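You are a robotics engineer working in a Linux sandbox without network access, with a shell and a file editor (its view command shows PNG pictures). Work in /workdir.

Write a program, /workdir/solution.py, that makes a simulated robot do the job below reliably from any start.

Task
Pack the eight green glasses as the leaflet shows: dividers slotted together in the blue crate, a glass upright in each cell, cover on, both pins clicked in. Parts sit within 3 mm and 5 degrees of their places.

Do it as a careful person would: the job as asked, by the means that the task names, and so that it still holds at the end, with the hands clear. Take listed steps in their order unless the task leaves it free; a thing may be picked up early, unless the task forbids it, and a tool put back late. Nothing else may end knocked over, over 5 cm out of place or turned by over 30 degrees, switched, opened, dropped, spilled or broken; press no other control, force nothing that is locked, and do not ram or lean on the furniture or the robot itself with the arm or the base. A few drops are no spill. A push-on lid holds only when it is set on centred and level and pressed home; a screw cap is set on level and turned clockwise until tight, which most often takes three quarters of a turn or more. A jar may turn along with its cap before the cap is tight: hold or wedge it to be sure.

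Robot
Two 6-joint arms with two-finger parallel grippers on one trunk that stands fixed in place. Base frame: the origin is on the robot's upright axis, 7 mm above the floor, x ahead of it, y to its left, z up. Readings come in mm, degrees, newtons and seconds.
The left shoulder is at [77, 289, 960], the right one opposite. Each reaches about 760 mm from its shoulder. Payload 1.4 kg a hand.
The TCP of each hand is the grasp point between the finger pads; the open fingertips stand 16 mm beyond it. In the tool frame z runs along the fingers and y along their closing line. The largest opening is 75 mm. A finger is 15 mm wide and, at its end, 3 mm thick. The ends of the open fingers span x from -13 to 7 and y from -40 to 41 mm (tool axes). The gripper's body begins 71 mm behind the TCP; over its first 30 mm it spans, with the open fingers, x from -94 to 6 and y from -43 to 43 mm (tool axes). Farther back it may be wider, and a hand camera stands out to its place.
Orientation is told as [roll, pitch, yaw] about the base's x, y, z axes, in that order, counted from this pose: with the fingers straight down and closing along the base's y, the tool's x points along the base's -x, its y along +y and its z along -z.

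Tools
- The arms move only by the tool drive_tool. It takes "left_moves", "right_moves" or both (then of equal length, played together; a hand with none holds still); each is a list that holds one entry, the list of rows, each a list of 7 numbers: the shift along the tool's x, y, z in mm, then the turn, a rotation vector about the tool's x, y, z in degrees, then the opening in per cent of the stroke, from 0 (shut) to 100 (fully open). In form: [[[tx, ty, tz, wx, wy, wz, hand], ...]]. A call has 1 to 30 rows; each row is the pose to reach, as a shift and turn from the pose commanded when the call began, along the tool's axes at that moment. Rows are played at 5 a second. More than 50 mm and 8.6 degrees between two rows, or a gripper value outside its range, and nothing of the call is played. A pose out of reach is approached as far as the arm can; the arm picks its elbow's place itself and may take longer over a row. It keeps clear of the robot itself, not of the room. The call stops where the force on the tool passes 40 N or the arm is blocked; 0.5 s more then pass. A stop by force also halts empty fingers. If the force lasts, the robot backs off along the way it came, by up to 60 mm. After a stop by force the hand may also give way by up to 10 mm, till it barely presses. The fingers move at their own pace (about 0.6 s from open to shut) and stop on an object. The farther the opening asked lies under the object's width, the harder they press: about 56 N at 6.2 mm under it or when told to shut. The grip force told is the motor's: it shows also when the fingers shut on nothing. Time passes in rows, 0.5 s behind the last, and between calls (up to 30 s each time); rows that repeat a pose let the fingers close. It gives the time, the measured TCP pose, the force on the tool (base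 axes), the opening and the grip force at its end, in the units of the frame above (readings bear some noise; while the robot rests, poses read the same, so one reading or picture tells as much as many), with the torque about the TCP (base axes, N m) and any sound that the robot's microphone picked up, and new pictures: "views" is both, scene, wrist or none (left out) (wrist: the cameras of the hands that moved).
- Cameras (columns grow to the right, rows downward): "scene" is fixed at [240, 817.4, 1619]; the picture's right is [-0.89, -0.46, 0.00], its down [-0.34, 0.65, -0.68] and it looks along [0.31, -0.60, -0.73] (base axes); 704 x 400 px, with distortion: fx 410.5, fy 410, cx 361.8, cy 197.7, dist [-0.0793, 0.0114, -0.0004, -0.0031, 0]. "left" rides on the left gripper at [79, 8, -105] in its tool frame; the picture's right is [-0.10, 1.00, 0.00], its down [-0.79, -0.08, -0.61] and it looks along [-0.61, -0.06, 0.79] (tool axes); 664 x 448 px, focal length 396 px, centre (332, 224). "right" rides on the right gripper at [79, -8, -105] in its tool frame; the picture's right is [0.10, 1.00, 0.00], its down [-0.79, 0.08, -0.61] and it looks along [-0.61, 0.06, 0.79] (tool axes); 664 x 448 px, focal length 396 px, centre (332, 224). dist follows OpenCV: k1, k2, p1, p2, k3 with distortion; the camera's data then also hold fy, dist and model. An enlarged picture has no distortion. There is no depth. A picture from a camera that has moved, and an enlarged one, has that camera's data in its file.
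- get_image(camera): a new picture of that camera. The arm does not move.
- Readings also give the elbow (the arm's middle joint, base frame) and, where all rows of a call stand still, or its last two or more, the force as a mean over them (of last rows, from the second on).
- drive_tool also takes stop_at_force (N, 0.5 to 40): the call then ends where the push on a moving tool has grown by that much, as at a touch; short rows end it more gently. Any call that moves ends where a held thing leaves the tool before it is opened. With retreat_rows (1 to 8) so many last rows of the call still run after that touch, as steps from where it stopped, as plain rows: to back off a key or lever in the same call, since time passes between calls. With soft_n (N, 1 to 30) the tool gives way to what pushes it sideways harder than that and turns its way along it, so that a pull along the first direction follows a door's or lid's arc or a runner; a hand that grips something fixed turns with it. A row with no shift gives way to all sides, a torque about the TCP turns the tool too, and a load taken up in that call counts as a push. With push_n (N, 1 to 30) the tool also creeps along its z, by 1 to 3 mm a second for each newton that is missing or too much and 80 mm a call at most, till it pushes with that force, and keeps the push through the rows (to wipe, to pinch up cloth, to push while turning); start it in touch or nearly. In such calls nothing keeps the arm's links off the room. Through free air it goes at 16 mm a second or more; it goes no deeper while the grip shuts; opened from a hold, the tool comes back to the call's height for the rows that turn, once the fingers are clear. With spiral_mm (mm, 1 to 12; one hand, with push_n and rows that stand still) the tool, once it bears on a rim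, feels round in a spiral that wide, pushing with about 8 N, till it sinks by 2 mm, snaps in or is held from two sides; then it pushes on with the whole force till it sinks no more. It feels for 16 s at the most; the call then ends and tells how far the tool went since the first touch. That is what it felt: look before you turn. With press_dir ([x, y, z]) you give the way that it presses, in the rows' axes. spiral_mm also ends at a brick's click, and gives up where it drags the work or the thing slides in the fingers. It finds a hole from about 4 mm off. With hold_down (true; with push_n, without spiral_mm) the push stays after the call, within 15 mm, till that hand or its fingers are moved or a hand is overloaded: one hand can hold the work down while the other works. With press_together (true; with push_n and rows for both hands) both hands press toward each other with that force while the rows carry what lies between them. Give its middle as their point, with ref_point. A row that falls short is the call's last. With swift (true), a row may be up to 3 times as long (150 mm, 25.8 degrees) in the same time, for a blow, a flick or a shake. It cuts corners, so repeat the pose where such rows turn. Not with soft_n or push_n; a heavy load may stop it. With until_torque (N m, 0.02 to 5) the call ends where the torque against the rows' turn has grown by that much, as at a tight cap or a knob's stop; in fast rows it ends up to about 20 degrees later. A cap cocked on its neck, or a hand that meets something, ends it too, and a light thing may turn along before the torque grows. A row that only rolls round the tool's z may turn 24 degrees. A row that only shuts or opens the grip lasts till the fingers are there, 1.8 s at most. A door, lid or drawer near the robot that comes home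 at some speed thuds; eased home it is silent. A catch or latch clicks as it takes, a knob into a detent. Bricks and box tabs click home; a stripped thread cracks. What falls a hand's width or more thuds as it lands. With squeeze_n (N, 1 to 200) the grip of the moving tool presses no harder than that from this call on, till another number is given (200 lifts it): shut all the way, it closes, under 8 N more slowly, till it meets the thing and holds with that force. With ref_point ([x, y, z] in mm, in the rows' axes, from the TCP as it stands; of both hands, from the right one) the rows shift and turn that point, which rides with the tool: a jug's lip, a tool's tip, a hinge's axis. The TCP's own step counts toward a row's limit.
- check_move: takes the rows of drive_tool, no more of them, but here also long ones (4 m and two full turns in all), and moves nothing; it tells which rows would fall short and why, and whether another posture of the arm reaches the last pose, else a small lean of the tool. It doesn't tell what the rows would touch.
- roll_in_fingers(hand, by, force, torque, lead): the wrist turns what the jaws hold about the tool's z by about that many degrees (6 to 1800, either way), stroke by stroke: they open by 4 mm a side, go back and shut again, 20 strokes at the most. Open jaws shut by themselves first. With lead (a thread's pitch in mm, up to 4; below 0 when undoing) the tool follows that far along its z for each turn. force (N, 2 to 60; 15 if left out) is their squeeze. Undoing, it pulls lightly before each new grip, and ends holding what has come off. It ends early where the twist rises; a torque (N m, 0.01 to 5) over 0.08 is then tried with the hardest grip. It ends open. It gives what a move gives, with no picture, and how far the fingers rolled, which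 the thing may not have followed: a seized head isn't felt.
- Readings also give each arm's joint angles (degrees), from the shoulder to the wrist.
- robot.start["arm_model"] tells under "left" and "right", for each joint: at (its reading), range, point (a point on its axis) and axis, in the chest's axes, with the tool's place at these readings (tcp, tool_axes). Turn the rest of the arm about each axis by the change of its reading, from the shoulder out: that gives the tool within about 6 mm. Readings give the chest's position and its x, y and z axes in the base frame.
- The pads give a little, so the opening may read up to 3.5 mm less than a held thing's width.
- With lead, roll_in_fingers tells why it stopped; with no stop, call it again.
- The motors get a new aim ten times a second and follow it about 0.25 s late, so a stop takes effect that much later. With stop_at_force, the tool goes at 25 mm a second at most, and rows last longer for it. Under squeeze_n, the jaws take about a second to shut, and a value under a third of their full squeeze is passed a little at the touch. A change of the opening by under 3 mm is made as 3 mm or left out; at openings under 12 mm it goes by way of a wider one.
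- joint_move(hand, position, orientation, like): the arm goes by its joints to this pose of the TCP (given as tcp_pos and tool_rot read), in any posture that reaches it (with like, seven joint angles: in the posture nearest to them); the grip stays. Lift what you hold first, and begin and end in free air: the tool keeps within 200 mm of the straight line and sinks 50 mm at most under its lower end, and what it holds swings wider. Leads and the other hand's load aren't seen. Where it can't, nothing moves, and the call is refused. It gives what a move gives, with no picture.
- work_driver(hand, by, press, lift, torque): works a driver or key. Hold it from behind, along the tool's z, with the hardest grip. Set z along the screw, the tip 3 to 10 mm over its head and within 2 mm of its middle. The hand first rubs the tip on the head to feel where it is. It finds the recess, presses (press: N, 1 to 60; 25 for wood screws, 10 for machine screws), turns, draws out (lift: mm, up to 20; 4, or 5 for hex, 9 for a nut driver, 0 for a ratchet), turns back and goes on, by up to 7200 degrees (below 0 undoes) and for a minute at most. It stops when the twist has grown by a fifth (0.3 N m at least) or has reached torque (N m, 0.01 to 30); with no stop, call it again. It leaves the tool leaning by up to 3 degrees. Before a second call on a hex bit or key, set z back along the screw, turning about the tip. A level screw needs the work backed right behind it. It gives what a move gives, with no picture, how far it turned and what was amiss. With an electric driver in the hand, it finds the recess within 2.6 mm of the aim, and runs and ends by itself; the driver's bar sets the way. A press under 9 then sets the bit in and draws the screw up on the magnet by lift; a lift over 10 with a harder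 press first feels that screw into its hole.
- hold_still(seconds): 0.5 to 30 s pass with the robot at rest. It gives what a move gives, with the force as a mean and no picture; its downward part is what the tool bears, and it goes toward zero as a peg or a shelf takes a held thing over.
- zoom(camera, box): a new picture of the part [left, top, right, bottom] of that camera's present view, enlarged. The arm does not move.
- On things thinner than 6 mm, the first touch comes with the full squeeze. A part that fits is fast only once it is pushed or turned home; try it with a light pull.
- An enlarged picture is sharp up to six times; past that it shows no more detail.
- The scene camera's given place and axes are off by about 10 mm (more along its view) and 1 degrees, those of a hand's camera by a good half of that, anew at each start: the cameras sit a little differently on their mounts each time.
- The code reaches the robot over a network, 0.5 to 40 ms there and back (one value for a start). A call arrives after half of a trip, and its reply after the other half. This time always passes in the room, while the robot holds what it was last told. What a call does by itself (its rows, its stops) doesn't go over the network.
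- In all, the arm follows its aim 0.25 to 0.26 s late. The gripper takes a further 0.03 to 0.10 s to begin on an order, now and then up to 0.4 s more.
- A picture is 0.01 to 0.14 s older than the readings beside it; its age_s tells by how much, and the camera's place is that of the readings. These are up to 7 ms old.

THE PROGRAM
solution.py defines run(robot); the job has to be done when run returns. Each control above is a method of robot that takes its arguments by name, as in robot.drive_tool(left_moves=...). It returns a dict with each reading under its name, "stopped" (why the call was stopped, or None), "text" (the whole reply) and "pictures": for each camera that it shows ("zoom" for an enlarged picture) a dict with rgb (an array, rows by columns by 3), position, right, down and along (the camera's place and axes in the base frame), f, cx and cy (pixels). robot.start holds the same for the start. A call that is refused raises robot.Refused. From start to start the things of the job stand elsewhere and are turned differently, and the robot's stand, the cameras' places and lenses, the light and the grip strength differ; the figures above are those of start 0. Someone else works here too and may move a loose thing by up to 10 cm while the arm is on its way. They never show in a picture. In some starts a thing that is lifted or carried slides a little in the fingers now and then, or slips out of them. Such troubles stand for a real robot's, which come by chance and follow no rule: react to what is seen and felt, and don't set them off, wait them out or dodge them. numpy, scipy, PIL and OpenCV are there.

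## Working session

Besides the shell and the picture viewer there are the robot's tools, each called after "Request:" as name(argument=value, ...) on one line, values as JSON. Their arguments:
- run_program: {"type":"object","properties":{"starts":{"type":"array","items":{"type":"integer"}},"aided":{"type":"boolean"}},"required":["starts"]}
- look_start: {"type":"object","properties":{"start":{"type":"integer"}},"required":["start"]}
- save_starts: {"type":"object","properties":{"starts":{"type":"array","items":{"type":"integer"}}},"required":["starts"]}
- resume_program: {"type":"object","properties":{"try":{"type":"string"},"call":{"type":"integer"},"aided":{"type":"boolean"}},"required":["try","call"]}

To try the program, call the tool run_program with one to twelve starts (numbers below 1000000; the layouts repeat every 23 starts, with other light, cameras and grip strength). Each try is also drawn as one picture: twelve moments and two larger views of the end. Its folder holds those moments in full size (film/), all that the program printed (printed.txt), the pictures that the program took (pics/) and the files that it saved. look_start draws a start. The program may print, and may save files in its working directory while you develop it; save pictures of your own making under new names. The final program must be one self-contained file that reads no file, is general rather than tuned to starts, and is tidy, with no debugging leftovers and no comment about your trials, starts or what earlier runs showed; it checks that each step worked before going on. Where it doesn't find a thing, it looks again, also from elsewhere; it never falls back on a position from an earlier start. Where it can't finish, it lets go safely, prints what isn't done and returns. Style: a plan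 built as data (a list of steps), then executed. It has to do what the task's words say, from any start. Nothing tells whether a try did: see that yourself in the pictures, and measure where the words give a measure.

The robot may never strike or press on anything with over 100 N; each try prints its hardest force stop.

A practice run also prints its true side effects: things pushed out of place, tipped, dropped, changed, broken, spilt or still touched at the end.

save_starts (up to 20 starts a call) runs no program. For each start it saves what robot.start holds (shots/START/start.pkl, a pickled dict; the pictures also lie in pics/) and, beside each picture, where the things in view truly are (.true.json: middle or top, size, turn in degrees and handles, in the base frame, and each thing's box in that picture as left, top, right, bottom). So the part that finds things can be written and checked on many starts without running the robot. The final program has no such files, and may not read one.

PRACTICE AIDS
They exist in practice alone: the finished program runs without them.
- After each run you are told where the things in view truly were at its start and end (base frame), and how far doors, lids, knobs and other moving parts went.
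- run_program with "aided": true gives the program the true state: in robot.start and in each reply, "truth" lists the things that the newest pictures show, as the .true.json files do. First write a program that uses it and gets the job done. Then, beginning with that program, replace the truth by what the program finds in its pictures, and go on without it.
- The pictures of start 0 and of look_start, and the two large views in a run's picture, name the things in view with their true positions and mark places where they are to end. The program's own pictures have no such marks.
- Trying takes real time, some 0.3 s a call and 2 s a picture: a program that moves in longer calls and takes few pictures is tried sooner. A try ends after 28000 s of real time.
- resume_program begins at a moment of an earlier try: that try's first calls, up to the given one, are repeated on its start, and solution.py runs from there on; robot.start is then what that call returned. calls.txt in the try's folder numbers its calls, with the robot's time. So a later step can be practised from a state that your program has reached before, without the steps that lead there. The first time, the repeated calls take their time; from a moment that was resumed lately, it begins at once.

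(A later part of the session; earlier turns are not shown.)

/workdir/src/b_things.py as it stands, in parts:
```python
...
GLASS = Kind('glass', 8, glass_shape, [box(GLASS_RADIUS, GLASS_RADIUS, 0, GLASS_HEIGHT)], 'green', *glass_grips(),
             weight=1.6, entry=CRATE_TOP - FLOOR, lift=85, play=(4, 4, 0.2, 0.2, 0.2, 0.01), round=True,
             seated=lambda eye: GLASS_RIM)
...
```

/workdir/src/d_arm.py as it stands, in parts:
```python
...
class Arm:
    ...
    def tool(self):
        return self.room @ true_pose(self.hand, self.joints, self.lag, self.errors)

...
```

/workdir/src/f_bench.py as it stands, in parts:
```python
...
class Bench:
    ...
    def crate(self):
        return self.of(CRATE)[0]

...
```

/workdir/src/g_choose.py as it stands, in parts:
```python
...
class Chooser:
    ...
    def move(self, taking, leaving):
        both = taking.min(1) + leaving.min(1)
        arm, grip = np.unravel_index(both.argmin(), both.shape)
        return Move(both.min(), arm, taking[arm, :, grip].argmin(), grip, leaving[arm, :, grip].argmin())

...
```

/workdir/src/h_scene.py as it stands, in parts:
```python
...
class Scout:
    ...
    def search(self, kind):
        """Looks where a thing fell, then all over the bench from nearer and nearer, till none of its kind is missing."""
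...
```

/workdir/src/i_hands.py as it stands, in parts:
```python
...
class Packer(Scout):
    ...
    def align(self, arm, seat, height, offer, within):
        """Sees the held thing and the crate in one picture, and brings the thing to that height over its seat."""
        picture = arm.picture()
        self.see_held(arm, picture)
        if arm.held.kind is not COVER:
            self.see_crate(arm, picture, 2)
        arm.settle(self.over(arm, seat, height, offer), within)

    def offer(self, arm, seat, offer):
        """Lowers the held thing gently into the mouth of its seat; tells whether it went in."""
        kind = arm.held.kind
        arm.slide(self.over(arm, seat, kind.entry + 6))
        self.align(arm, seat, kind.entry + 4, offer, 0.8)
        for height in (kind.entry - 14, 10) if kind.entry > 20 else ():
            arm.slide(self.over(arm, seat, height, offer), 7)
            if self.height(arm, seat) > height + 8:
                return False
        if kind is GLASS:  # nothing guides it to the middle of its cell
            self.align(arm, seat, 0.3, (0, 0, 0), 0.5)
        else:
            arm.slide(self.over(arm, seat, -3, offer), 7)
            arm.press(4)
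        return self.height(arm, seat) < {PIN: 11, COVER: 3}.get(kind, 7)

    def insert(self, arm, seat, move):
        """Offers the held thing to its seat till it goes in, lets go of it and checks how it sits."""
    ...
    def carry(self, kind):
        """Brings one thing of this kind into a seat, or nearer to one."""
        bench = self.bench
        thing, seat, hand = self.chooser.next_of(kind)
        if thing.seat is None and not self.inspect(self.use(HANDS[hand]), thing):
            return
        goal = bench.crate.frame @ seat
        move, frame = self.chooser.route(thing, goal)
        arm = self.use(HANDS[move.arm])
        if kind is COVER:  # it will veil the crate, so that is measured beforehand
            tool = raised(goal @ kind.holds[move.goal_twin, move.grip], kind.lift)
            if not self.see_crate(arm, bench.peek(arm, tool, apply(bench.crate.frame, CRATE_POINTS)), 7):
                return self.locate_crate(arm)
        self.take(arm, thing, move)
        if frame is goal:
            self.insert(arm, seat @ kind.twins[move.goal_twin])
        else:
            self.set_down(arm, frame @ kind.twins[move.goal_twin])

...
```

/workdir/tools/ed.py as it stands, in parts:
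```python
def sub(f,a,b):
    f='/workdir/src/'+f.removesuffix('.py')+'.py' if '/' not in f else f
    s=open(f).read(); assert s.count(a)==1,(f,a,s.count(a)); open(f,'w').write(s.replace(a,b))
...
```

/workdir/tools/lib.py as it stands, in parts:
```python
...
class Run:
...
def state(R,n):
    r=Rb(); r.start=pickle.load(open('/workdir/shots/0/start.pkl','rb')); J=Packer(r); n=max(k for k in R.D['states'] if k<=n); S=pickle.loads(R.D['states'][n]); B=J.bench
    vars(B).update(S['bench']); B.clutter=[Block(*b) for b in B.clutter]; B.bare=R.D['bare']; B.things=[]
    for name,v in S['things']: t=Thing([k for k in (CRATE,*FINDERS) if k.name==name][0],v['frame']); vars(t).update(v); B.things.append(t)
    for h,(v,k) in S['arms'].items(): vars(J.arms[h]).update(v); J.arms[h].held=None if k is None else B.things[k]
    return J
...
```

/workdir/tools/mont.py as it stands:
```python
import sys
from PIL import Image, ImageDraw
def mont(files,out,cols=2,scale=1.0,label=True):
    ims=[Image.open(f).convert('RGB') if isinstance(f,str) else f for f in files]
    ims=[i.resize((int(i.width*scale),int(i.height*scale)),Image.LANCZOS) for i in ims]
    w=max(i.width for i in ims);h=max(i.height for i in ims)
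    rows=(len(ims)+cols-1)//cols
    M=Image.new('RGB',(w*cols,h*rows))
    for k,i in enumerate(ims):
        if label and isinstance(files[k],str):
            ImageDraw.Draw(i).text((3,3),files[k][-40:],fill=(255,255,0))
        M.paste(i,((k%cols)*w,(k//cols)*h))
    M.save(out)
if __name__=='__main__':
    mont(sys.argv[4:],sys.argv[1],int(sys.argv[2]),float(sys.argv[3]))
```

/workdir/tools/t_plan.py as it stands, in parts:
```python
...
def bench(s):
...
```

```bash
cd /workdir && cat src/g_choose.py src/h_scene.py; cat exp/dev.py; cat tools/ed.py
```

```text
# ---------------------------------------------------------------- choosing hands and grips
# Each way to hold a thing somewhere has a cost, in an array by arm, twin and grip.

NEVER, STOPOVER, CRATE_MOVE = 100.0, 5.0, 8.0
Move = namedtuple('Move', 'cost arm twin grip goal_twin')


def crowding(gap):
    return np.where(gap > 0.3, 6 * np.exp(-np.maximum(gap, 0) / 2.5), NEVER)


class Chooser:
    def __init__(self, bench, arms):
        self.bench, self.arms = bench, arms

    def strains(self, kind, frame, wary=0):
        """The costs of reach, of lean and of coming near what stays where it is; `wary` is that of bare reach."""
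        tools = frame @ kind.holds
        costs = np.full((len(self.arms),) + tools.shape[:2], NEVER)
        askew = np.where((tilt(frame) > 45) & (abs(kind.grips[:, 2, 1]) < 0.5), 0.12, 0.45)
        upright = np.argwhere((tools[..., 2, 2] < -0.35) & (abs(tools[..., 2, 1]) < askew))
        tools = tools[tuple(upright.T)]
        height = min(apply(frame, kind.hull)[:, 2].min(), self.bench.table + BOARD)
        ground = block(shift(*frame[:2, 3], height), *box(300, 300, -30, 0))
        for cost, arm in zip(costs, self.arms):
            joints, room = arm.reach(np.array([tools, shift(z=kind.lift) @ tools]))
            room = np.minimum(room, 160 - joints[..., 2]).min(0)
            good = room > 1
            if good.any():
                cost[tuple(upright[good].T)] = (
                    5 / (room[good] + 2) + wary * (room[good] < 3) + 4 * (1 + tools[good, 2, 2]) + 8 * tools[good, 2, 1] ** 2
                    + 0.3 * (joints[0, good, 5] / 120) ** 2 + 0.5 * (joints[0, good, 4] / 45) ** 2
                    + crowding(gaps([*self.bench.fixed, ground], balls_at(tools[good], HAND_BODY)) - 2))
        return costs + kind.qualms

    @staticmethod
    def crowded(kind, frame, blocks, asked=True):
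        """The costs of the open hand coming near these blocks, by twin and grip."""
        costs = np.zeros(kind.holds.shape[:2])
        asked = np.nonzero(np.broadcast_to(asked, costs.shape))
        if len(asked[0]):
            hands = balls_at(frame @ kind.holds[asked], gripper_balls(kind.widths[asked[1]] + SPARE))
            costs[asked] = crowding(gaps(blocks, hands))
        return costs

    def costs(self, kind, frame, blocks):
        costs = self.strains(kind, frame)
        return costs + self.crowded(kind, frame, blocks, costs.min(0) < NEVER)

    def taking(self, thing, gone=()):
        """The costs of taking a thing from where it rests, when these others have gone."""
        return self.costs(thing.kind, thing.frame, self.bench.blocks([thing, *gone]))

    def leaving(self, thing, goal):
        return self.costs(thing.kind, goal, self.bench.blocks([thing]))

    def move(self, taking, leaving):
        both = taking.min(1) + leaving.min(1)
        arm, grip = np.unravel_index(both.argmin(), both.shape)
        return Move(both.min(), arm, taking[arm, :, grip].argmin(), grip, leaving[arm, :, grip].argmin())

    def push(self, pin):
        """The arm that best presses on a pin's head, and its tool's pose there in the pin's frame."""
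        costs = self.costs(PIN_HEAD, pin.frame, self.bench.blocks([pin]))
        arm, twin, grip = np.unravel_index(costs.argmin(), costs.shape)
        if costs.min() >= NEVER:
            raise Trouble('no hand can press on the pin')
        return arm, PIN_HEAD.holds[twin, grip]

    @staticmethod
    def pairing(things, takings, leavings):
        """Which thing best goes to which seat: rows of cost, thing and seat."""
        kind, leavings, costs = things[0].kind, np.min(leavings, 2), []
        for thing, taking in zip(things, np.min(takings, 2)):
            possible = (tilt(thing.frame) < 45) | (kind.grips[:, 2, 2] > -0.66)  # after a stopover
            indirect = taking.min() + leavings[..., possible].min((1, 2)) + (STOPOVER if kind.round else NEVER)
            costs.append(np.minimum((taking + leavings).min((1, 2)), indirect))
        rows, seats = linear_sum_assignment(np.power(costs, 1.5))
        return [(costs[row][seat], row, seat) for row, seat in zip(rows, seats)]

    def next_of(self, kind):
        """The thing of this kind to be packed next, its seat and the likely arm."""
        bench, seats = self.bench, self.bench.vacant(kind)
        leavings = [self.strains(kind, bench.crate.frame @ seat) for seat in seats]
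        if not (bench.strays(kind) or bench.loose(kind)):
            raise Trouble(f'no {kind.name} is to be seen')
        for things in (bench.strays(kind) or bench.loose(kind), bench.of(kind)):  # if need be, a packed one moves over
            takings = [self.strains(kind, thing.frame) for thing in things]
            cost, which, where = min((cost + self.taking(things[which]).min(), which, where)
                                     for cost, which, where in sorted(self.pairing(things, takings, leavings))[:4])
            if cost < NEVER or kind is not SHORT:
                break
        return things[which], seats[where], self.move(3 * takings[which], leavings[where]).arm

    def stopovers(self, thing):
        """Frames at which a glass or pin can be set down, on the bare table or on a board."""
        bench = self.bench
        spots = np.reshape([*bench.spots, *COARSE.level(bench.table)[bench.bare > 30]], (-1, 3))
        room = np.r_[np.full(len(bench.spots), 45), bench.bare[bench.bare > 30]]
        if len(spots):
            room = np.minimum(room, gaps(bench.blocks([thing]) + bench.clutter, as_balls(spots + UP * 10)[:, None]) - 10)
        rests = [np.eye(4)] if thing.kind is GLASS else [
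            shift(z=10.1) @ spin(z=way) @ spin(y=87) @ shift(z=-29) for way in range(0, 360, 30)]
        while (room > 30).any():
            spot, narrow = spots[room.argmax()], 60 / (room.max() - 15)
            yield from ((narrow, pose(spot) @ rest) for rest in rests)
            room[np.linalg.norm(spots - spot, axis=1) < 40] = 0

    def route(self, thing, goal):
        """The next move of a thing, and the frame it leads to: the goal or a stopover."""
        taking, leaving = self.taking(thing), self.leaving(thing, goal)
        direct = self.move(taking, leaving)
        routes = [(direct.cost, direct, goal)]
        if thing.kind.round and direct.cost > taking.min() + leaving.min() + STOPOVER:
            def via(costs):
                turning = (costs.min((1, 2)) + leaving.min((1, 2))).min() + 3 * STOPOVER  # with one more stopover
                return self.move(taking, costs).cost + min(self.move(costs, leaving).cost, turning) + 1

            frames = sorted(self.stopovers(thing), key=lambda pair: pair[0] + via(self.strains(thing.kind, pair[1])))
            for narrow, frame in frames[:80]:
                costs = self.leaving(thing, frame)
                routes.append((narrow + via(costs), self.move(taking, costs), frame))
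        cost, move, frame = min(routes, key=lambda route: route[0])
        if cost >= NEVER:
            raise Trouble(f'no hand can take the {thing.kind.name} to its place')
        return move, frame

    def crate_move(self):
        """A move that brings the crate to where the rest of the packing is much easier, or None."""
        bench, crate = self.bench, self.bench.crate
        work, inside, gone = [], blocks_of(CRATE, np.eye(4)), [crate]
        for kind, seats in SEATS.items():
            gone += bench.of(kind)
            takings = [self.taking(thing, gone) for thing in bench.loose(kind)]
            if takings:
                work.append((kind, takings, [(seat, self.crowded(kind, seat, inside)) for seat in bench.vacant(kind)]))
            inside += [part for seat in seats for part in blocks_of(kind, seat)]

        def effort(frame, limit):
            """The next divider has to go in here; for the rest the crate can be moved again, till it holds glasses."""
            dividers, rest, total = [], 0.0, 0.0
            for kind, takings, seats in sorted(work, key=lambda part: part[0] is GLASS):
                leavings = [self.strains(kind, frame @ seat, 9) + crowded for seat, crowded in seats]
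                pairs = self.pairing(bench.loose(kind), takings, leavings)
                costs = sorted(cost - takings[thing].min() for cost, thing, _ in pairs)
                dividers, rest = (dividers + costs, rest) if kind in (LONG, SHORT) else (dividers, rest + sum(costs))
                total = dividers[0] + np.minimum(dividers[1:], 50).sum() + min(rest, 48) if dividers else rest
                if total > limit:
                    break
            return total

        least, best = effort(crate.frame, np.inf) - CRATE_MOVE, None
        if least < 24:
            return None
        spots = COARSE.level(bench.table)[::4, ::4][bench.bare[::4, ::4] > CRATE_WIDTH + 5]
        frames = np.array([pose(spot) for spot in spots if np.linalg.norm(spot - crate.frame[:3, 3]) < 260])
        frames = (frames.reshape(-1, 1, 4, 4) @ [spin(z=yaw) for yaw in range(0, 360, 6)]).reshape(-1, 4, 4)
        foot = balls_at(frames, as_balls(lattice(*box(CRATE_BODY, CRATE_WIDTH, 0, 0), 20)))
        margin = np.minimum(COARSE.at(bench.bare, foot).min(1) - 7,
                            gaps(bench.blocks([crate]) + bench.clutter, balls_at(frames, as_balls(CRATE.hull))) - 14)
        taking = self.taking(crate)
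        for k in np.random.default_rng(0).permutation(np.flatnonzero(margin > 0))[:700]:
            if (taking + self.strains(CRATE, frames[k])).min() < NEVER:
                cost = np.linalg.norm(frames[k, :3, 3] - crate.frame[:3, 3]) / 60 + 12 / (margin[k] + 3)
                cost += effort(frames[k], least - cost)
                costs = cost + taking + (self.leaving(crate, frames[k]) if cost < least else 0)
                if costs.min() < least:
                    arm, twin, grip = np.unravel_index(costs.argmin(), costs.shape)
                    least, best = costs.min(), (Move(costs.min(), arm, twin, grip, twin), frames[k])
        return best

# ---------------------------------------------------------------- getting to know the scene

CRATE_POINTS = np.array([(x, y, LEDGE) for x in np.linspace(-1, 1, 7) * CRATE_LENGTH for y in (-CRATE_WIDTH, CRATE_WIDTH)])
SIDES = np.array([(0, 0, 0), (-0.35, 0, 0), (0.2, 0.3, 0), (0.2, -0.3, 0)])
SURVEY = [(340, 0), (560, 0), (560, 220), (340, 220), (320, 440), (540, 440)]
REST = {'left': forward('left', [75, 5, 100, 75, 0, 0]), 'right': forward('right', [-75, 5, 100, 75, 0, 0])}


class Scout:
    """Keeps the bench up to date with the hands' cameras."""

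    def __init__(self, robot):
        self.robot = robot
        self.arms = {hand: Arm(robot, hand) for hand in HANDS}
        self.bench = Bench()
        self.busy = None

    def use(self, hand):
        """The arm that works next; the other one goes to rest."""
        arm = self.arms[hand]
        if self.busy not in (None, arm):
            self.rest(self.busy)
        self.busy = arm
        return arm

    def rest(self, arm):
        self.bench.travel(arm, arm.tool_at(backward(arm.hand, REST[arm.hand])[0]))
        self.busy = None

    def wake(self):
        for arm in self.arms.values():
            arm.relax()
            self.rest(arm)

    def search_crate(self, arm, near=None):
        spots = [(450, 0), (450, 220), (450, -220), (350, 0), (560, 0), (400, 400), (400, -400)]
        for x, y in ([] if near is None else [near[:2, 3]]) + spots:
            picture = self.bench.look(arm, apply(shift(x, y, self.bench.table) @ spin(z=90), CRATE_POINTS), (430,))
            found = find_crate(picture, self.bench.table, self.bench.crate_shape(), 6)
            if found:
                return picture, found
        raise Trouble('the crate is not to be seen')

    def calibrate(self, arm, near=None):
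        """Looks at the crate from many sides to learn where this hand and its camera truly are."""
        picture, found = self.search_crate(arm, near)
        fingers, sightings, visited, refused = False, [], [], 0
        for _ in range(30):
            if found:
                seen = inverse(picture.eye) @ found.frame
                fingers = fingers or arm.find_fingers()
                crate = levelled(found.frame)
            if found and fingers:
                sightings.append(arm.sighting(seen, found.spread))
                crate, misses = arm.calibrate(sightings)
                if len(sightings) > 5 and misses.max() > 9:
                    del sightings[misses.argmax()]
                    refused += 1
                    if refused % 3 == 0:  # the crate has been moved meanwhile
                        sightings, crate = [], levelled(found.frame)
                elif len(sightings) == 10:
                    return crate
            visited.append(arm.joints)
            tools, joints, share, _ = self.bench.views(arm, apply(crate, CRATE_POINTS), (250, 310, 380),
                                                       leans=(0, 15, 30, 42))
            novelty = np.min([np.linalg.norm((joints - old) * [2, 1, 0.7, 1, 1, 0.4], axis=1) for old in visited], 0)
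            merit = novelty + 150 * np.minimum(share, 0.85) - 0.25 * abs(joints - arm.joints).max(1)
            self.bench.travel(arm, tools[merit.argmax()])
            picture = arm.picture()
            found = fit([picture], EMPTY_CRATE, crate, (8, 8, 8, 2, 2, 2), (8, 5, 3.5, 2.5, 2.5))
            if found.share < 0.8:
                found = find_crate(picture, crate[2, 3], EMPTY_CRATE, 4)
        raise Trouble(f'the {arm.hand} arm could not be calibrated')

    def get_ready(self):
        """Calibrates both arms and gives them one room, in which they see the crate at the same place."""
        self.wake()
        crates = {}
        for hand in HANDS:
            crates[hand] = self.calibrate(self.use(hand), crates.get('left'))
        for hand in HANDS * 2:
            now = facing(levelled(self.search_crate(self.use(hand), crates[hand])[1].frame), crates[hand])
            if np.hypot(*(apply(now, CRATE_POINTS) - apply(crates[hand], CRATE_POINTS)).T[:2]).max() < 6:
                break
            crates[hand] = now
        place = (crates['left'][:3, 3] + crates['right'][:3, 3]) / 2
        crate = pose(place, crates['left'][:3, :3]) @ spin(z=wrap(heading(crates['right']) - heading(crates['left']), 180) / 2)
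        for hand, arm in self.arms.items():
            arm.room = facing(crate, crates[hand]) @ inverse(crates[hand])
        self.bench.table, self.bench.things = place[2], [Thing(CRATE, crate)]
        self.bench.unseen(place[0] + 40)
        return True

    def sweep(self, hand, height, spots):
        """Pictures of this hand's side of the bench; a spot is how far ahead, and how far beside the crate."""
        arm = self.use(hand)
        arm.grip(0)
        for ahead, beside in spots:
            middle = (ahead, self.bench.crate.frame[1, 3] + beside * np.sign(ARM_FOOT[hand][1]), self.bench.table)
            points = lattice(*box(0.3 * height, 0.3 * height, 0, 0), 50) + middle
            if len(self.bench.views(arm, points, (height,), pixel=(0, -55))[0]):
                yield self.bench.look(arm, points, (height,), pixel=(0, -55))

    def survey(self):
        bench = self.bench
        albums = [list(self.sweep(hand, 440, SURVEY)) for hand in HANDS]
        for kind in FINDERS:
            bench.things += find(kind, albums[0] + albums[1], bench.table, bench.things)[:kind.count]
        for kind in (LONG, SHORT, COVER, GLASS):
            self.search(kind)
        bench.map_table(albums)
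        return True

    def search(self, kind):
        """Looks where a thing fell, then all over the bench from nearer and nearer, till none of its kind is missing."""
        def looks():
            if kind in bench.fallen:
                points = lattice(*box(90, 90, 0, 0), 45) + [*bench.fallen[kind][:2], bench.table + 30]
                arm = self.use('left' if bench.fallen[kind][1] > 0 else 'right')
                arm.opening = STROKE
                yield from (bench.look(arm, points, (330, 380), UP + side) for side in SIDES)
            for height, hand in itertools.product((380, 290), HANDS[::-1] if kind.round else HANDS):
                yield from self.sweep(hand, height, [(ahead, beside + height - 380) for beside in range(0, 700, 170)
                                                     for ahead in (260, 440, 620)[::1 if beside % 340 else -1]])

        bench = self.bench
        for picture in looks() if bench.missing(kind) else ():
            self.review(picture, kind)
            if not bench.missing(kind):
                break

    def review(self, picture, kind, doubted=None):
        """Updates the loose things of a kind from a picture; the doubted one is forgotten unless it shows."""
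        bench, unseen, new = self.bench, self.bench.loose(kind), []
        for found in find(kind, [picture], bench.table, [thing for thing in bench.things if thing not in unseen]):
            same = [thing for thing in unseen if np.linalg.norm(thing.middle - found.middle) < 18]
            if not same:
                new.append(found)
                continue
            unseen.remove(same[0])
            if same[0] is doubted or picture.sees(found.hull).mean() > 0.9:
                same[0].frame = found.frame
        if doubted in unseen:
            unseen.remove(doubted)
            bench.things.remove(doubted)
        for found in new:
            moved = [thing for thing in unseen if np.linalg.norm(thing.middle - found.middle) < 130]
            if moved and not bench.missing(kind) and picture.sees(found.hull).mean() > 0.7:
                gone = max(moved, key=lambda thing: picture.sees(thing.hull).mean())
                unseen.remove(gone)
                bench.things.remove(gone)
            if bench.missing(kind):
                bench.things.append(found)
        if kind in bench.fallen and bench.missing(kind):
            rest = picture.without([thing.hull for thing in bench.things if FINDERS.get(thing.kind) is FINDERS[kind]])
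            bench.things += find(kind, [rest], bench.table, bench.things, find_fallen)[:1]

    def inspect(self, arm, thing):
        """Looks closely at a loose thing and at what lies around it; tells whether it is still there."""
        kind, arm.opening = thing.kind, STROKE
        distance = 190 + 0.4 * np.ptp(kind.hull[:, 0])
        picture = self.bench.look(arm, thing.hull, (distance, distance + 50), thing.best_side(ARM_FOOT[arm.hand]))
        for other in FINDERS:
            if any(gaps(blocks_of(other, near.frame), as_balls(thing.hull)[None])[0] < 110
                   for near in self.bench.loose(other)) or (other, kind) == (HOLDER, PIN):
                self.review(picture, other, thing)
        return thing in self.bench.things

    def see_crate(self, arm, picture, slack, least=0.55):
        """Updates the crate's pose from a picture; tells whether it is within `slack` mm of where it was."""
        hulls = [apply(arm.tool @ arm.hold, arm.held.kind.opaque)] if arm.held else []
        jumps = [shift(x, y) for x in (-8, 0, 8) for y in (-8, 0, 8) if slack > 4 and (x or y)]
        found = refit(picture.without(hulls), self.bench.crate_shape(), self.bench.crate.frame, slack,
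                      np.array([1, 1, 1, 0.2, 0.2, 0.3]) * slack / 2, jumps)
        if found.share < least or found.count < 45 * least:
            return False
        self.bench.set_crate(found.frame)
        return True

    def locate_crate(self, arm):
        """Finds the crate anew, wherever it may be; gives the picture that shows it."""
        crate = self.bench.crate
        picture = self.bench.look(arm, apply(crate.frame, CRATE_POINTS), (290, 350))
        if not self.see_crate(arm, picture, 10, 0.7):
            picture, found = self.search_crate(arm, crate.frame)
            self.bench.set_crate(found.frame)
        return picture

    def seat_seen(self, picture, thing):
        """Where the picture shows a packed thing, in the crate's frame, or None."""
        kind, crate = thing.kind, self.bench.crate.frame
        jumps = [shift(z=height) for height in (5, 12, 20, 28) if not kind.round]
        found = refit(picture, kind.seated, thing.frame, 5, kind.play, jumps)
        if found.share < 0.5 or found.count < (22 if kind is GLASS else 10):
            return None
        if kind is COVER:
            crate = shift(z=self.bench.table - crate[2, 3]) @ levelled(crate)
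            crate = refit(picture, CRATE_FLANGES, crate, 4, (2, 2, 1, 0.4, 0.4, 0.7)).frame
        return inverse(crate) @ found.frame

    def confirm(self, arm, thing, picture=None):
        """Makes sure that a thing is in its seat. If it sits amiss, that is noted; if it doesn't show, it is lost."""
        def looks():
            yield from [picture] if picture else []
            for side in SIDES:
                arm.opening = STROKE
                look = self.bench.look(arm, thing.hull, (250, 300), thing.best_side(ARM_FOOT[arm.hand]) + side)
                yield look if self.see_crate(arm, look, 7) else self.locate_crate(arm)

        seen = next((seat for seat in (self.seat_seen(look, thing) for look in looks()) if seat is not None), None)
        if seen is None:
            self.bench.lose(thing, thing.frame)
            raise Trouble(f'the {thing.kind.name} does not show in its seat')
        miss = difference(thing.seat, seen)
        if thing.kind is not PIN and max(np.linalg.norm(miss[:3]), np.linalg.norm(miss[3:])) > thing.leeway:
            thing.seat, thing.frame = seen, self.bench.crate.frame @ seen
        thing.leeway += 0.25


# ======== development harness (not part of the final program)
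import pickle, time, sys, traceback
np.set_printoptions(precision=1,suppress=True,linewidth=220)
DEV=dict(pics=[],calls=[],truth=None,t=0.,n=0,marks=[])
def say(*a): print('[%d %.0fs p%d]'%(DEV['n'],DEV['t'],len(DEV['pics'])-1),*a,flush=True)
DROP=dict(rows=None)
def maybe_drop(robot,name,kw):
    if DROP['rows'] is None or name!='drive_tool' or not JOB.busy.held: return
    a=JOB.busy; key=a.hand+'_moves'; rows=[list(r) for r in kw[key][0]]; k=DROP['rows']
    if k>=len(rows): DROP['rows']-=len(rows); return
    DROP['rows']=None; rows=(rows+rows[-1:]*3)[:k+3]
    for r in rows[k:]: r[6]=min(100,(a.width+9)/.75)
    robot.drive_tool(**{key:[rows]}); DEV['n']+=1; r=robot.drive_tool(**{key:[[[0]*7]*3]}); say('NOTE practice drop'); return {**r,'stopped':'the held thing left the tool'}
class Rec:
    def __init__(s,robot): s.r=robot; s.start=robot.start; s.Refused=robot.Refused; DEV['truth']=robot.start.get('truth')
    def __getattr__(s,name):
        def f(**kw):
            DEV['n']+=1
            try: r=maybe_drop(s.r,name,kw) or getattr(s.r,name)(**kw)
            except s.Refused as e: say('REFUSED',name,e); raise
            DEV['t']=r.get('time_s',DEV['t'])
            if r.get('pictures'): DEV['truth']=r.get('truth')
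            DEV['calls'].append((name,kw,{k:v for k,v in r.items() if k not in('pictures','truth')}))
            extra=[l for l in r.get('text','').split('\n') if l and not l.startswith(('time_s','left_','right_','chest')) and 'joints allow' not in l and (r.get('stopped') or 'stops so far' not in l)]
            if name in('drive_tool','joint_move','hold_still') and (extra or r.get('stopped')): say('TEXT',name,r.get('stopped'),' | '.join(extra)[:300])
            return r
        return f
_picture=Arm.picture
def _pic(self,box=None):
    p=_picture(self,box); p.k=len(DEV['pics'])
    DEV['pics'].append(dict(cam=self.hand if box is None else 'zoom',hand=self.hand,eye=p.eye.copy(),gains=p.gains,f=p.focal,c=p.centre,clear=cv2.imencode('.png',p.clear)[1],truth=DEV['truth'],
        tool=self.tool,hold=self.hold.copy(),held=self.held and self.held.kind.name,width=self.width,n=DEV['n'],t=DEV['t']))
    return p
Arm.picture=_pic
_cal=Arm.calibrate
def _calib(self,S):
    C,m=_cal(self,S)
    if len(S)>=10 or m.max()>9: say('cal',self.hand,C[:3,3],'%.1f'%heading(C),m,self.errors if len(S)>=10 else '')
    return C,m
Arm.calibrate=_calib
def true_things(name): return [t for t in DEV['truth'] or [] if name in t['name']]
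NAMES={LONG:'long div',SHORT:'short div',COVER:'cover',GLASS:'dessert',PIN:'pin',CRATE:'blue glass',HOLDER:'holder'}
def true_in_crate(kind,near):
    c=true_things('blue glass'); T=true_things(NAMES[kind])
    if not c or not T: return None
    C=facing(pose((*c[0]['centre'][:2],c[0]['foot_top_z'][0]),turn((0,0,c[0]['yaw']))),JOB.bench.crate.frame)
    return min((np.r_[apply(inverse(C),(*t['centre'][:2],t['foot_top_z'][0]))-near,t['tilt']] for t in T),key=lambda d:np.linalg.norm(d[:3]))
_refit=refit
def refit(picture,shape,guess,*a):
    f=_refit(picture,shape,guess,*a); who=sys._getframe(1).f_code.co_name
    if who.startswith(('<','find')): return f
    say('  fit',who,'%.2f'%f.share,f.count,difference(guess,f.frame))
    e=shape(apply(inverse(f.frame),picture.eye[:3,3])); DEV.setdefault('fits',[]).append((getattr(picture,'k',None),who,Edges(*(np.float32(c) if c.ndim>1 else c for c in e))._asdict(),f.frame,guess)); return f
def traced(cls,name,before=None,after=None):
    old=getattr(cls,name)
    def new(self,*a,**k):
        if before: say(name.upper(),*before(self,*a,**k))
        r=old(self,*a,**k)
        w=after and after(self,r,*a,**k)
        if w: say(name,'->',*w)
        return r
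    setattr(cls,name,new)
def snapshot():
    B=JOB.bench; K=lambda t:B.things.index(t) if t in B.things else None
    DEV.setdefault('states',{})[DEV['n']]=pickle.dumps(dict(things=[(t.kind.name,{k:v for k,v in vars(t).items() if k not in('kind','shape')}) for t in B.things],bench={k:([tuple(b) for b in v] if k=='clutter' else v) for k,v in vars(B).items() if k not in('things','bare')},
        arms={h:({k:v for k,v in vars(a).items() if k not in('robot','held')},K(a.held)) for h,a in JOB.arms.items()},busy=JOB.busy and JOB.busy.hand)); DEV['bare']=np.float32(B.bare); return 'call %d cpu %.0f'%(DEV['n'],time.process_time())
def restore(J,D,n):
    S=pickle.loads(D['states'][n]); B=J.bench; vars(B).update(S['bench']); B.clutter=[Block(*b) for b in B.clutter]; B.bare=D['bare']; B.things=[]
    for name,v in S['things']: t=Thing([k for k in NAMES if k.name==name][0],v['frame']); vars(t).update(v); B.things.append(t)
    for h,(v,k) in S['arms'].items(): vars(J.arms[h]).update(v); J.arms[h].held=None if k is None else B.things[k]
    J.busy=S['busy'] and J.arms[S['busy']]
_init=Packer.__init__
def _newinit(self,robot):
    global JOB
    JOB=self
    if 'RESUME' in globals():
        run_,n=RESUME; robot.start={**pickle.load(open('/workdir/shots/0/start.pkl','rb'))}; _init(self,robot); restore(self,pickle.load(open('/workdir/runs/%s/dev.pkl'%run_,'rb')),n); DEV['n']=n; del PLAN[:2]
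    else: _init(self,robot)
Packer.__init__=_newinit
traced(Packer,'carry',lambda s,k:(k.name,len(s.bench.vacant(k)),snapshot()))
traced(Chooser,'crate_move',lambda s:(snapshot(),[(k.name[:5],len(s.bench.of(k))) for k in FINDERS]),lambda s,r:(r and (int(r[0].arm),difference(s.bench.crate.frame,facing(r[1],s.bench.crate.frame))),))
traced(Packer,'take',lambda s,a,t,m:(a.hand,t.kind.name,t.middle,'tilt %.0f lean %.0f cost %.1f grip'%(tilt(t.frame),180-tilt(t.frame@t.kind.holds[m.twin,m.grip]),m.cost),m.grip),lambda s,r,a,t,m:('width',a.width,'lag',a.lag))
traced(Packer,'insert',None,lambda s,r,a,seat,m:('TRUE',[true_in_crate(k,seat[:3,3]) for k,ss in SEATS.items() if any(np.allclose(x[:3,3],seat[:3,3]) for x in ss)]))
traced(Packer,'offer',None,lambda s,r,a,seat,o:(r,o,'%.1f'%s.height(a,seat)))
traced(Packer,'click_in',lambda s,p:(snapshot(),),lambda s,r,p:(s.busy.hand,'lean %.0f'%(180-tilt(s.busy.tool)),p.clicked,true_in_crate(PIN,p.seat[:3,3])))
traced(Arm,'press',None,lambda s,r,f:(f,s.tool[:3,3],DEV['calls'][-1][2].get(s.hand+'_ft_force')) if f>4 else None)
traced(Scout,'locate_crate',lambda s,a:(a.hand,),lambda s,r,a:(s.bench.crate.frame[:3,3],heading(s.bench.crate.frame)))
def held_error(s,r,a,p):
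    F=inverse(s.bench.crate.frame)@a.tool@a.hold; c=true_things('blue glass'); T=true_things(NAMES[a.held.kind]); m=apply(F,a.held.kind.middle)
    if not c or not T: return ('width',a.width)
    C=facing(pose((*c[0]['centre'][:2],c[0]['foot_top_z'][0]),turn((0,0,c[0]['yaw']))),s.bench.crate.frame)
    t=min(T,key=lambda t:np.linalg.norm(apply(inverse(C),t['centre'])-m))
    return 'width',a.width,'true-est',apply(inverse(C),t['centre'])-m,'yaw %.1f tilt %s/%.1f'%(wrap(t['yaw']-c[0]['yaw']-heading(F),90),t['tilt'],tilt(F))
traced(Packer,'see_held',None,held_error)
traced(Packer,'regrip',lambda s,a,m:())
traced(Packer,'set_down',lambda s,a,f:(f[:3,3],))
_run=globals().get('run')
def run(robot):
    old=sys.stdout; sys.stdout=open('out.txt','w'); t=time.process_time()
    try: (globals().get('experiment') or _run)(Rec(robot))
    except Exception: traceback.print_exc(file=sys.stdout); print(traceback.format_exc().split("\n")[-2],file=old)
    finally:
        say('cpu %.0f'%(time.process_time()-t)); pickle.dump(DEV,open('dev.pkl','wb')); sys.stdout.close(); sys.stdout=old
def sub(f,a,b):
    f='/workdir/src/'+f.removesuffix('.py')+'.py' if '/' not in f else f
    s=open(f).read(); assert s.count(a)==1,(f,a,s.count(a)); open(f,'w').write(s.replace(a,b))
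def between(f,a,z,b):
    f='/workdir/src/'+f.removesuffix('.py')+'.py' if '/' not in f else f
    s=open(f).read(); assert s.count(a)==1,(f,a,s.count(a)); i=s.index(a); j=s.index(z,i+1) if z else len(s); open(f,'w').write(s[:i]+b+s[j:])
```

```bash
cd /workdir && cat tools/gl.py; cat tools/s.py; cat tools/lib.py; cat exp/e_drop.py; ls runs | tail -20; df -h . | tail -1
```

```text
from lib import *
import re
A=[]
for run in sorted(sum((glob.glob(f'/workdir/runs/{a}*') for a in sys.argv[1:]),[])):
    R=Run(run); out=[]; seen=None
    for l in open(run+'/out.txt'):
        m=re.search(r'TAKE (\w+) (\w+).*lean (\d+)',l)
        if m: kind=m[2]; lean=int(m[3])
        m=re.search(r'p(\d+)\] offer -> True',l)
        if m: ko=int(m[1])
        m=re.search(r'fit seat_seen .*\[(.*)\]',l)
        if m: seen=np.array(m[1].split(),float)[:2]
        m=re.search(r'\[(\d+) .*insert -> TRUE \[array\(\[(.*?)\]',l)
        if m and kind=='glass':
            v=np.array(m[2].split(','),float)[:3]; C=state(R,int(m[1])).bench.crate.frame; F=R.P[ko]['tool']@R.P[ko]['hold']
            A.append([lean,*(F[:3,:3].T@C[:3,:3]@v)[:2],*seen])
A=np.array(A)
for lo,hi in ((0,8),(8,18),(18,28),(28,90)):
    m=(A[:,0]>=lo)&(A[:,0]<hi)
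    if m.any(): print('lean',lo,m.sum(),'true',np.median(A[m,1:3],0),A[m,1:3].std(0),'seen',np.median(A[m,3:],0),A[m,3:].std(0))
print('seen-true',(A[:,3:]-A[:,1:3]).mean(0),(A[:,3:]-A[:,1:3]).std(0))
"""s.py NNN : short summary of a batch"""
import sys,glob,re
for d in sorted(glob.glob(f'/workdir/runs/{sys.argv[1]}*'),key=lambda d:int(re.findall(r'start(\d+)',d)[0])):
    out=['']; L=open(d+'/out.txt').read().split('\n'); pos=''; seen={}
    def note(t):
        t=re.sub(r'None |, approached as far as the arm can: row.*?: ',' ',t).strip(); key=re.sub(r'[\d.]+','',t)[:40]; seen[key]=seen.get(key,0)+1
        if seen[key]<=2: out.append(f'<{pos} {t[:80]}>')
    for l in L:
        m=re.match(r'\[(\d+) (\d+)s p(-?\d+)\] (.*)',l)
        if not m:
            if l and not l.startswith((' ','Traceback','<run_path>.Trouble')): note(l)
            elif l.startswith('<run'): out.append('FAIL:'+l[19:70])
            continue
        pos=f'c{m[1]}p{m[3]}'; t=m[4]
        if t.startswith('TAKE'): w=t.split(); out.append(w[1][0].upper()+w[2][:2]+re.findall(r'lean (\d+)',t)[0])
        elif t.startswith('offer'): out[-1]+='.'
        elif t.startswith('press') and not t.startswith(('press -> 5','press -> 6')): out[-1]+='!'
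        elif t.startswith('CLICK_IN'): out.append('push')
        elif t.startswith('LOCATE'): out[-1]+='@'
        elif t.startswith('REGRIP'): out[-1]+='G'
        elif t.startswith('SET_DOWN'): out[-1]+='>'
        elif t.startswith('CRATE_MOVE'):
            c=''.join(re.findall(r"', (\d)",t))
            if c[:5]!='13182': out.append(c)
        elif t.startswith('TEXT'):
            if 'snap' in t: out[-1]+='*'
            else: note(t[16:])
        elif t.startswith(('REFUSED','NOTE')): note(t)
        elif t.startswith('cpu'): out.append(f'[{m[2]}s p{m[3]} {t}]')
    print(d.split('_')[-1][5:]+':',' '.join(out),{k:n for k,n in seen.items() if n>2} or '')
import sys,pickle,json,glob,os,time
os.environ.setdefault('OMP_NUM_THREADS','1'); os.environ.setdefault('OPENBLAS_NUM_THREADS','1')
sys.path.insert(0,'/workdir/tools')
for _f in sorted(glob.glob('/workdir/src/*.py')): exec(compile(open(_f).read(),_f,'exec'))
from PIL import Image
from mont import mont
np.set_printoptions(precision=2,suppress=True,linewidth=200)
def load(run):
    log=pickle.load(open(run+'/log.pkl','rb')); out=[]; last={}
    F={c:sorted(glob.glob(f'{run}/pics/*_{c}.png'),key=lambda f:int(os.path.basename(f).split('_')[0])) for c in ('left','right','scene','zoom')}
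    for i,(name,kw,r) in enumerate(log):
        if 'left_tcp_pos' in r or 'right_tcp_pos' in r: last={**last,**r}
        for c,p in (r.get('pictures') or {}).items():
            f=F[c].pop(0) if F[c] else ''
            out.append(dict(i=i,cam=c,of=kw.get('camera',c),file=f,p=p,state=last,truth=r.get('truth')))
    return log,out
def rgb(d): return np.array(Image.open(d['file']).convert('RGB'))
def camT(p):
    U,_,V=np.linalg.svd(np.array([p['right'],p['down'],p['along']]).T); return pose(p['position'],U@V)
def draw(pic,items,z=1,box=None,clear=False,text=None):
    im=np.clip(as_float(pic),0,255).astype(np.uint8)
    if clear: im=np.where(pic.clear[...,None]>0,im,im//2+np.uint8([60,0,60]))
    l,t,r,b=box or (0,0,664,448)
    v=cv2.resize(im[t:b,l:r],None,fx=z,fy=z,interpolation=cv2.INTER_CUBIC)
    for k,(shape,T) in enumerate(items):
        e=shape(apply(inverse(T),pic.eye[:3,3])); X=apply(T,e.points)
        for u in pic.project(X):
            x,y=((u-[l,t]+.5)*z-.5).round().astype(int)
            if 0<=x<v.shape[1] and 0<=y<v.shape[0]: v[y:y+2,x:x+2]=(255,0,255) if e.cue[0]!=RED else (0,255,255)
    if text: cv2.putText(v,text,(4,14),0,.5,(255,255,0),1)
    return Image.fromarray(v)
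def drawfit(pic,shape,T,size=(664,448),reach=2.5,text=None,pad=12):
    e=shape(apply(inverse(T),pic.eye[:3,3]));X=apply(T,e.points);vis=pic.sees(X);U=pic.project(X)[vis]
    if not len(U): U=pic.project(X)
    lo=np.maximum(U.min(0)-pad,0);hi=np.minimum(U.max(0)+pad,[664,448]);z=min(np.array(size)/np.maximum(hi-lo,10))
    v=cv2.warpAffine(np.clip(as_float(pic),0,255).astype(np.uint8),np.array([[z,0,-lo[0]*z],[0,z,-lo[1]*z]]),size,flags=cv2.INTER_CUBIC)
    s=seek_edges(pic,shape,T,reach);good=set()
    if s: er,_=misfit(pic,T,*s[:3]);good={tuple(x) for x in s[0][abs(er)<.4*reach]}
    for u,x in zip(U,e.points[vis]):
        a,b=((u-lo)*z).round().astype(int);v[max(b-1,0):b+1,max(a-1,0):a+1]=(0,255,0) if tuple(x) in good else (255,0,255)
    if text: cv2.putText(v,text,(4,14),0,.45,(255,255,0),1)
    return Image.fromarray(v)
class Run:
    def __init__(s,run):
        s.run=run if '/' in run else sorted(glob.glob(f'runs/*_start{run}'))[-1]; s.D=pickle.load(open(s.run+'/dev.pkl','rb')); s.P=s.D['pics']
        F={c:sorted(glob.glob(f'{s.run}/pics/*_{c}.png'),key=lambda f:int(os.path.basename(f).split('_')[0])) for c in ('left','right','zoom')}
        for c in F:
            mine=[d for d in s.P if d['cam']==c]
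            fs=F[c][len(F[c])-len(mine):] if len(F[c])>=len(mine) else F[c][(c!='zoom'):]
            for d,f in zip(mine,fs): d['file']=f
    def pic(s,k):
        d=s.P[k]; p=Picture(dict(rgb=rgb(d),f=d['f'],cx=d['c'][0]+.5,cy=d['c'][1]+.5),d['eye'],d['gains']); p.clear=cv2.imdecode(d['clear'],0); p.d=d; p.k=k; return p
    def marks(s,n): return [(s.pic(k),T) for m,k,T in s.D['marks'] if m==n]
def plane(p,T,o,a,b,ra,rb,z,step=5):
    A,Bv=np.meshgrid(np.arange(*ra,1/z),np.arange(rb[1],rb[0],-1/z)); X=np.array(o)+A[...,None]*np.array(a)+Bv[...,None]*np.array(b)
    v=np.clip(sample(as_float(p),p.project(apply(T,X)),cv2.INTER_CUBIC),0,255).astype(np.uint8)
    for x in range(-(-int(ra[0])//step)*step,int(ra[1]),step):
        i=int(round((x-ra[0])*z))
        if x%(2*step)==0: cv2.putText(v,str(x),(i-10,10),0,.35,(0,255,255),1)
        for y in range(-(-int(rb[0])//step)*step,int(rb[1]),step):
            j=int(round((rb[1]-y)*z)); v[j:j+2,i:i+2]=(255,0,255)
            if y%(2*step)==0: cv2.putText(v,str(y),(0,j+4),0,.35,(0,255,255),1)
    return Image.fromarray(v)
def mapview(B,pics,extra=()):
    G=FINE; acc=np.zeros(G.xy.shape[:2]+(3,)); w=np.zeros(G.xy.shape[:2])
    for p in pics:
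        for c in range(3): f,s=G.flatten(p,as_float(p)[...,c],B.table); acc[...,c]+=f
        w+=s
    im=np.ascontiguousarray(np.clip(acc/np.maximum(w,1e-3)[...,None],0,255).astype(np.uint8))
    cs,_=cv2.findContours(cv2.resize((B.bare>0).astype(np.uint8),im.shape[1::-1]),cv2.RETR_LIST,cv2.CHAIN_APPROX_NONE); cv2.drawContours(im,cs,-1,(0,255,0),1)
    for col,bl in (((255,0,255),B.clutter),((255,255,0),B.blocks()),((255,0,0),extra)):
        for f,h,*_ in bl:
            P=(apply(f,corners(-h,h))[:,:2]-G.corner)/G.cell; cv2.polylines(im,[cv2.convexHull(P[:,::-1].round().astype(np.int32))],True,col,1)
    return Image.fromarray(im[::-1,::-1][40:,100:-130])
class Rb: pass
def state(R,n):
    r=Rb(); r.start=pickle.load(open('/workdir/shots/0/start.pkl','rb')); J=Packer(r); n=max(k for k in R.D['states'] if k<=n); S=pickle.loads(R.D['states'][n]); B=J.bench
    vars(B).update(S['bench']); B.clutter=[Block(*b) for b in B.clutter]; B.bare=R.D['bare']; B.things=[]
    for name,v in S['things']: t=Thing([k for k in (CRATE,*FINDERS) if k.name==name][0],v['frame']); vars(t).update(v); B.things.append(t)
    for h,(v,k) in S['arms'].items(): vars(J.arms[h]).update(v); J.arms[h].held=None if k is None else B.things[k]
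    return J
def track(R,name):
    last=None
    for k,d in enumerate(R.P):
        now=[(t['centre'],t['yaw'],t['tilt']) for t in d['truth'] or [] if name in t['name']]
        if now and (last is None or any(min(np.linalg.norm(np.subtract(a[0],b[0])) for b in last)>2.5 for a in now)): print('p%d c%d'%(k,d['n']),now); last=now

def experiment(robot):
    J=Packer(robot); B=J.bench; rng=np.random.default_rng(int(abs(robot.start['left_tcp_pos'][0]*1000+robot.start['left_ft_force'][0]*10)))
    perform(J,Packer.get_ready); perform(J,Packer.survey)
    def dropping(kind):
        DROP['rows']=int(rng.integers(3,24)); n=len(B.of(kind))
        try:
            for _ in range(3):
                if DROP['rows'] is not None: J.carry(kind)
        except Trouble as t: print(t)
        DROP['rows']=None
        a=J.busy; J.recover()
        if len(B.of(kind))==n: return
        kind.count-=1; a.grip(0); at=B.last_seen.copy(); at[2]=B.table+20
        for k,d in enumerate([UP,UP,(-.5,.3,1),(-.3,-.5,1)]):
            try: p=B.look(a,lattice(*box(*[110 if k==0 else 60]*2,0,0))+at,(340,400) if k==0 else (250,300),np.array(d),pixel=(0,-55))
            except Trouble as t: print(t); continue
            T=[t for t in true_things(NAMES[kind]) if all(np.linalg.norm(o.middle-t['centre'])>22 for o in B.of(kind)) and all(np.linalg.norm(np.subtract(g,t['centre']))>12 for g in gone)]
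            if T: t=min(T,key=lambda t:np.linalg.norm(at-t['centre'])); at=np.array(t['centre']); say('NOTE fallen',kind.name,p.k,at-[0,0,B.table],t['yaw'],t['tilt'],'from',B.last_seen-[0,0,B.table]); DEV['marks'].append((kind.name,p.k,t)); snapshot()
        gone.append(at)
    gone=[]
    def normal(kind,n):
        goal=len(B.packed)+n
        perform(J,lambda J:len(B.packed)>=goal or J.fill(kind))
    if rng.random()<.45:
        if rng.random()<.5: normal(LONG,1)
        else: dropping(LONG)
        for _ in range(3): dropping(SHORT)
        dropping(COVER); dropping(GLASS); dropping(GLASS); dropping(PIN)
    else:
        normal(LONG,1); normal(SHORT,3)
        for _ in range(4): normal(GLASS,1); dropping(GLASS)
        dropping(PIN); dropping(COVER)
020_start7
020_start8
020_start9
021_start23
021_start25
021_start28
021_start33
021_start38
021_start40
021_start41
021_start42
022_start25
022_start40
023_start1
023_start15
023_start6
023_start7
024_start1
024_start15
024_start6
/dev/vda        252G  4.6G   77G   6% /
```

```bash
cd /workdir && cat > /tmp/e.py <<'E'
import sys; sys.path.insert(0,'/workdir/tools')
from ed import *
sub('i_hands',"self.insert(arm, seat @ kind.twins[move.goal_twin])","self.insert(arm, seat @ kind.twins[move.goal_twin], move)")
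sub('i_hands',"""        if kind is GLASS:  # nothing guides it to the middle of its cell
            self.align(arm, seat, 0.3, (0, 0, 0), 0.5)
""","""        if kind is GLASS:  # nothing guides it to the middle of its cell, and it settles back as it is let go
            self.align(arm, seat, 0.3, (0.8 + 3.4 * arm.tool[2, 0] * SIGN, 0, 0), 0.5)
""")
sub('/workdir/exp/dev.py',"if k not in('things','bare')}","if k not in('things','bare','fallen')}")
E
python3 /tmp/e.py; cat > tools/q.py <<'E'
from lib import *
import re
A=[]
for run in sorted(sum((glob.glob(f'/workdir/runs/{a}*') for a in sys.argv[1:]),[])):
    R=Run(run); out=[]; seen=None
    for l in open(run+'/out.txt'):
        m=re.search(r'TAKE (\w+) (\w+).*lean (\d+)',l)
        if m: kind=m[2]; lean=int(m[3]); hand=m[1]
        m=re.search(r'p(\d+)\] offer -> True',l)
        if m: ko=int(m[1])
        m=re.search(r'see_held -> width (\S+) true-est \[(.*?)\].*tilt (\S+)',l)
        if m: te=m[2],m[3]
        m=re.search(r'\[(\d+) .*insert -> TRUE \[array\(\[(.*?)\]',l)
        if m and kind=='glass':
            v=np.array(m[2].split(','),float)[:3]; C=state(R,int(m[1])).bench.crate.frame; F=R.P[ko]['tool']@R.P[ko]['hold']
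            e=np.array(te[0].split(),float)
            print(run[-8:],hand,lean,'%.2f'%R.P[ko]['tool'][2,0],F[:3,:3].T@C[:3,:3]@v,'held err',F[:3,:3].T@C[:3,:3]@e,te[1])
E
python3 tools/q.py 024
```

```text
4_start1 right 0 0.00 [-2.38 -0.43  0.02] held err [-0.34 -0.05  2.2 ] 1/0.2
4_start1 right 5 -0.08 [-0.91 -0.15  0.01] held err [-0.91 -0.01  1.71] 0/0.6
4_start1 right 0 0.01 [ 0.72  0.86 -0.  ] held err [-0.91  0.94  2.1 ] 1/0.4
4_start1 right 15 -0.21 [-0.42 -1.74  0.  ] held err [-1.14  0.05  1.2 ] 2/1.9
4_start1 right 10 -0.19 [-2.14  1.03  0.01] held err [-1.87 -0.21  2.02] 1/1.1
4_start1 right 15 -0.26 [-2.96  1.46  0.05] held err [-1.94 -0.15  1.64] 0/0.7
4_start1 right 10 -0.17 [-1.73  0.28  0.02] held err [-0.45  0.53  1.81] 0/0.5
4_start1 right 20 -0.35 [-0.94 -1.43  0.01] held err [-1.82  1.4   1.51] 1/0.5
4_start1 right 20 -0.34 [-2.52 -0.35  0.03] held err [-1.24 -0.38  0.42] 1/0.7
4_start1 right 15 -0.25 [-0.56  0.73  0.  ] held err [-0.94  1.21  0.9 ] 1/0.8
_start15 right 5 -0.07 [-1.29  0.17 -0.  ] held err [-0.96 -1.15  1.6 ] 1/0.5
_start15 right 12 0.02 [-1.54 -0.54  0.01] held err [-1.13  0.38  1.91] 1/0.2
_start15 right 10 -0.16 [-1.61  1.01  0.01] held err [-0.36 -0.82  0.8 ] 1/0.3
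_start15 right 20 -0.32 [-2.43 -0.21  0.02] held err [-0.4 -0.6  0.7] 2/0.5
_start15 right 0 0.03 [-0.7 -1.1  0. ] held err [1.01 1.2  0.9 ] 1/0.9
_start15 right 5 -0.10 [-1.05  0.95  0.01] held err [-0.54 -0.59  1.61] 0/0.4
_start15 right 15 -0.26 [-1.27 -0.9   0.01] held err [0.03 0.64 1.6 ] 1/0.4
_start15 right 25 -0.41 [-1.1  -0.39  0.02] held err [ 0.54 -1.25  0.69] 1/0.3
_start15 right 25 -0.45 [-5.06 -1.9   0.07] held err [-4.52 -0.17  2.77] 2/0.5
_start15 right 5 -0.08 [-0.57 -0.81  0.01] held err [ 0.23 -0.06  1.1 ] 0/0.4
_start15 right 0 0.02 [-1.2   1.3  -0.01] held err [-1.11 -0.99  1.5 ] 1/0.1
_start15 right 10 -0.16 [-0.08  0.99 -0.  ] held err [-0.66 -0.48  0.7 ] 1/0.1
```

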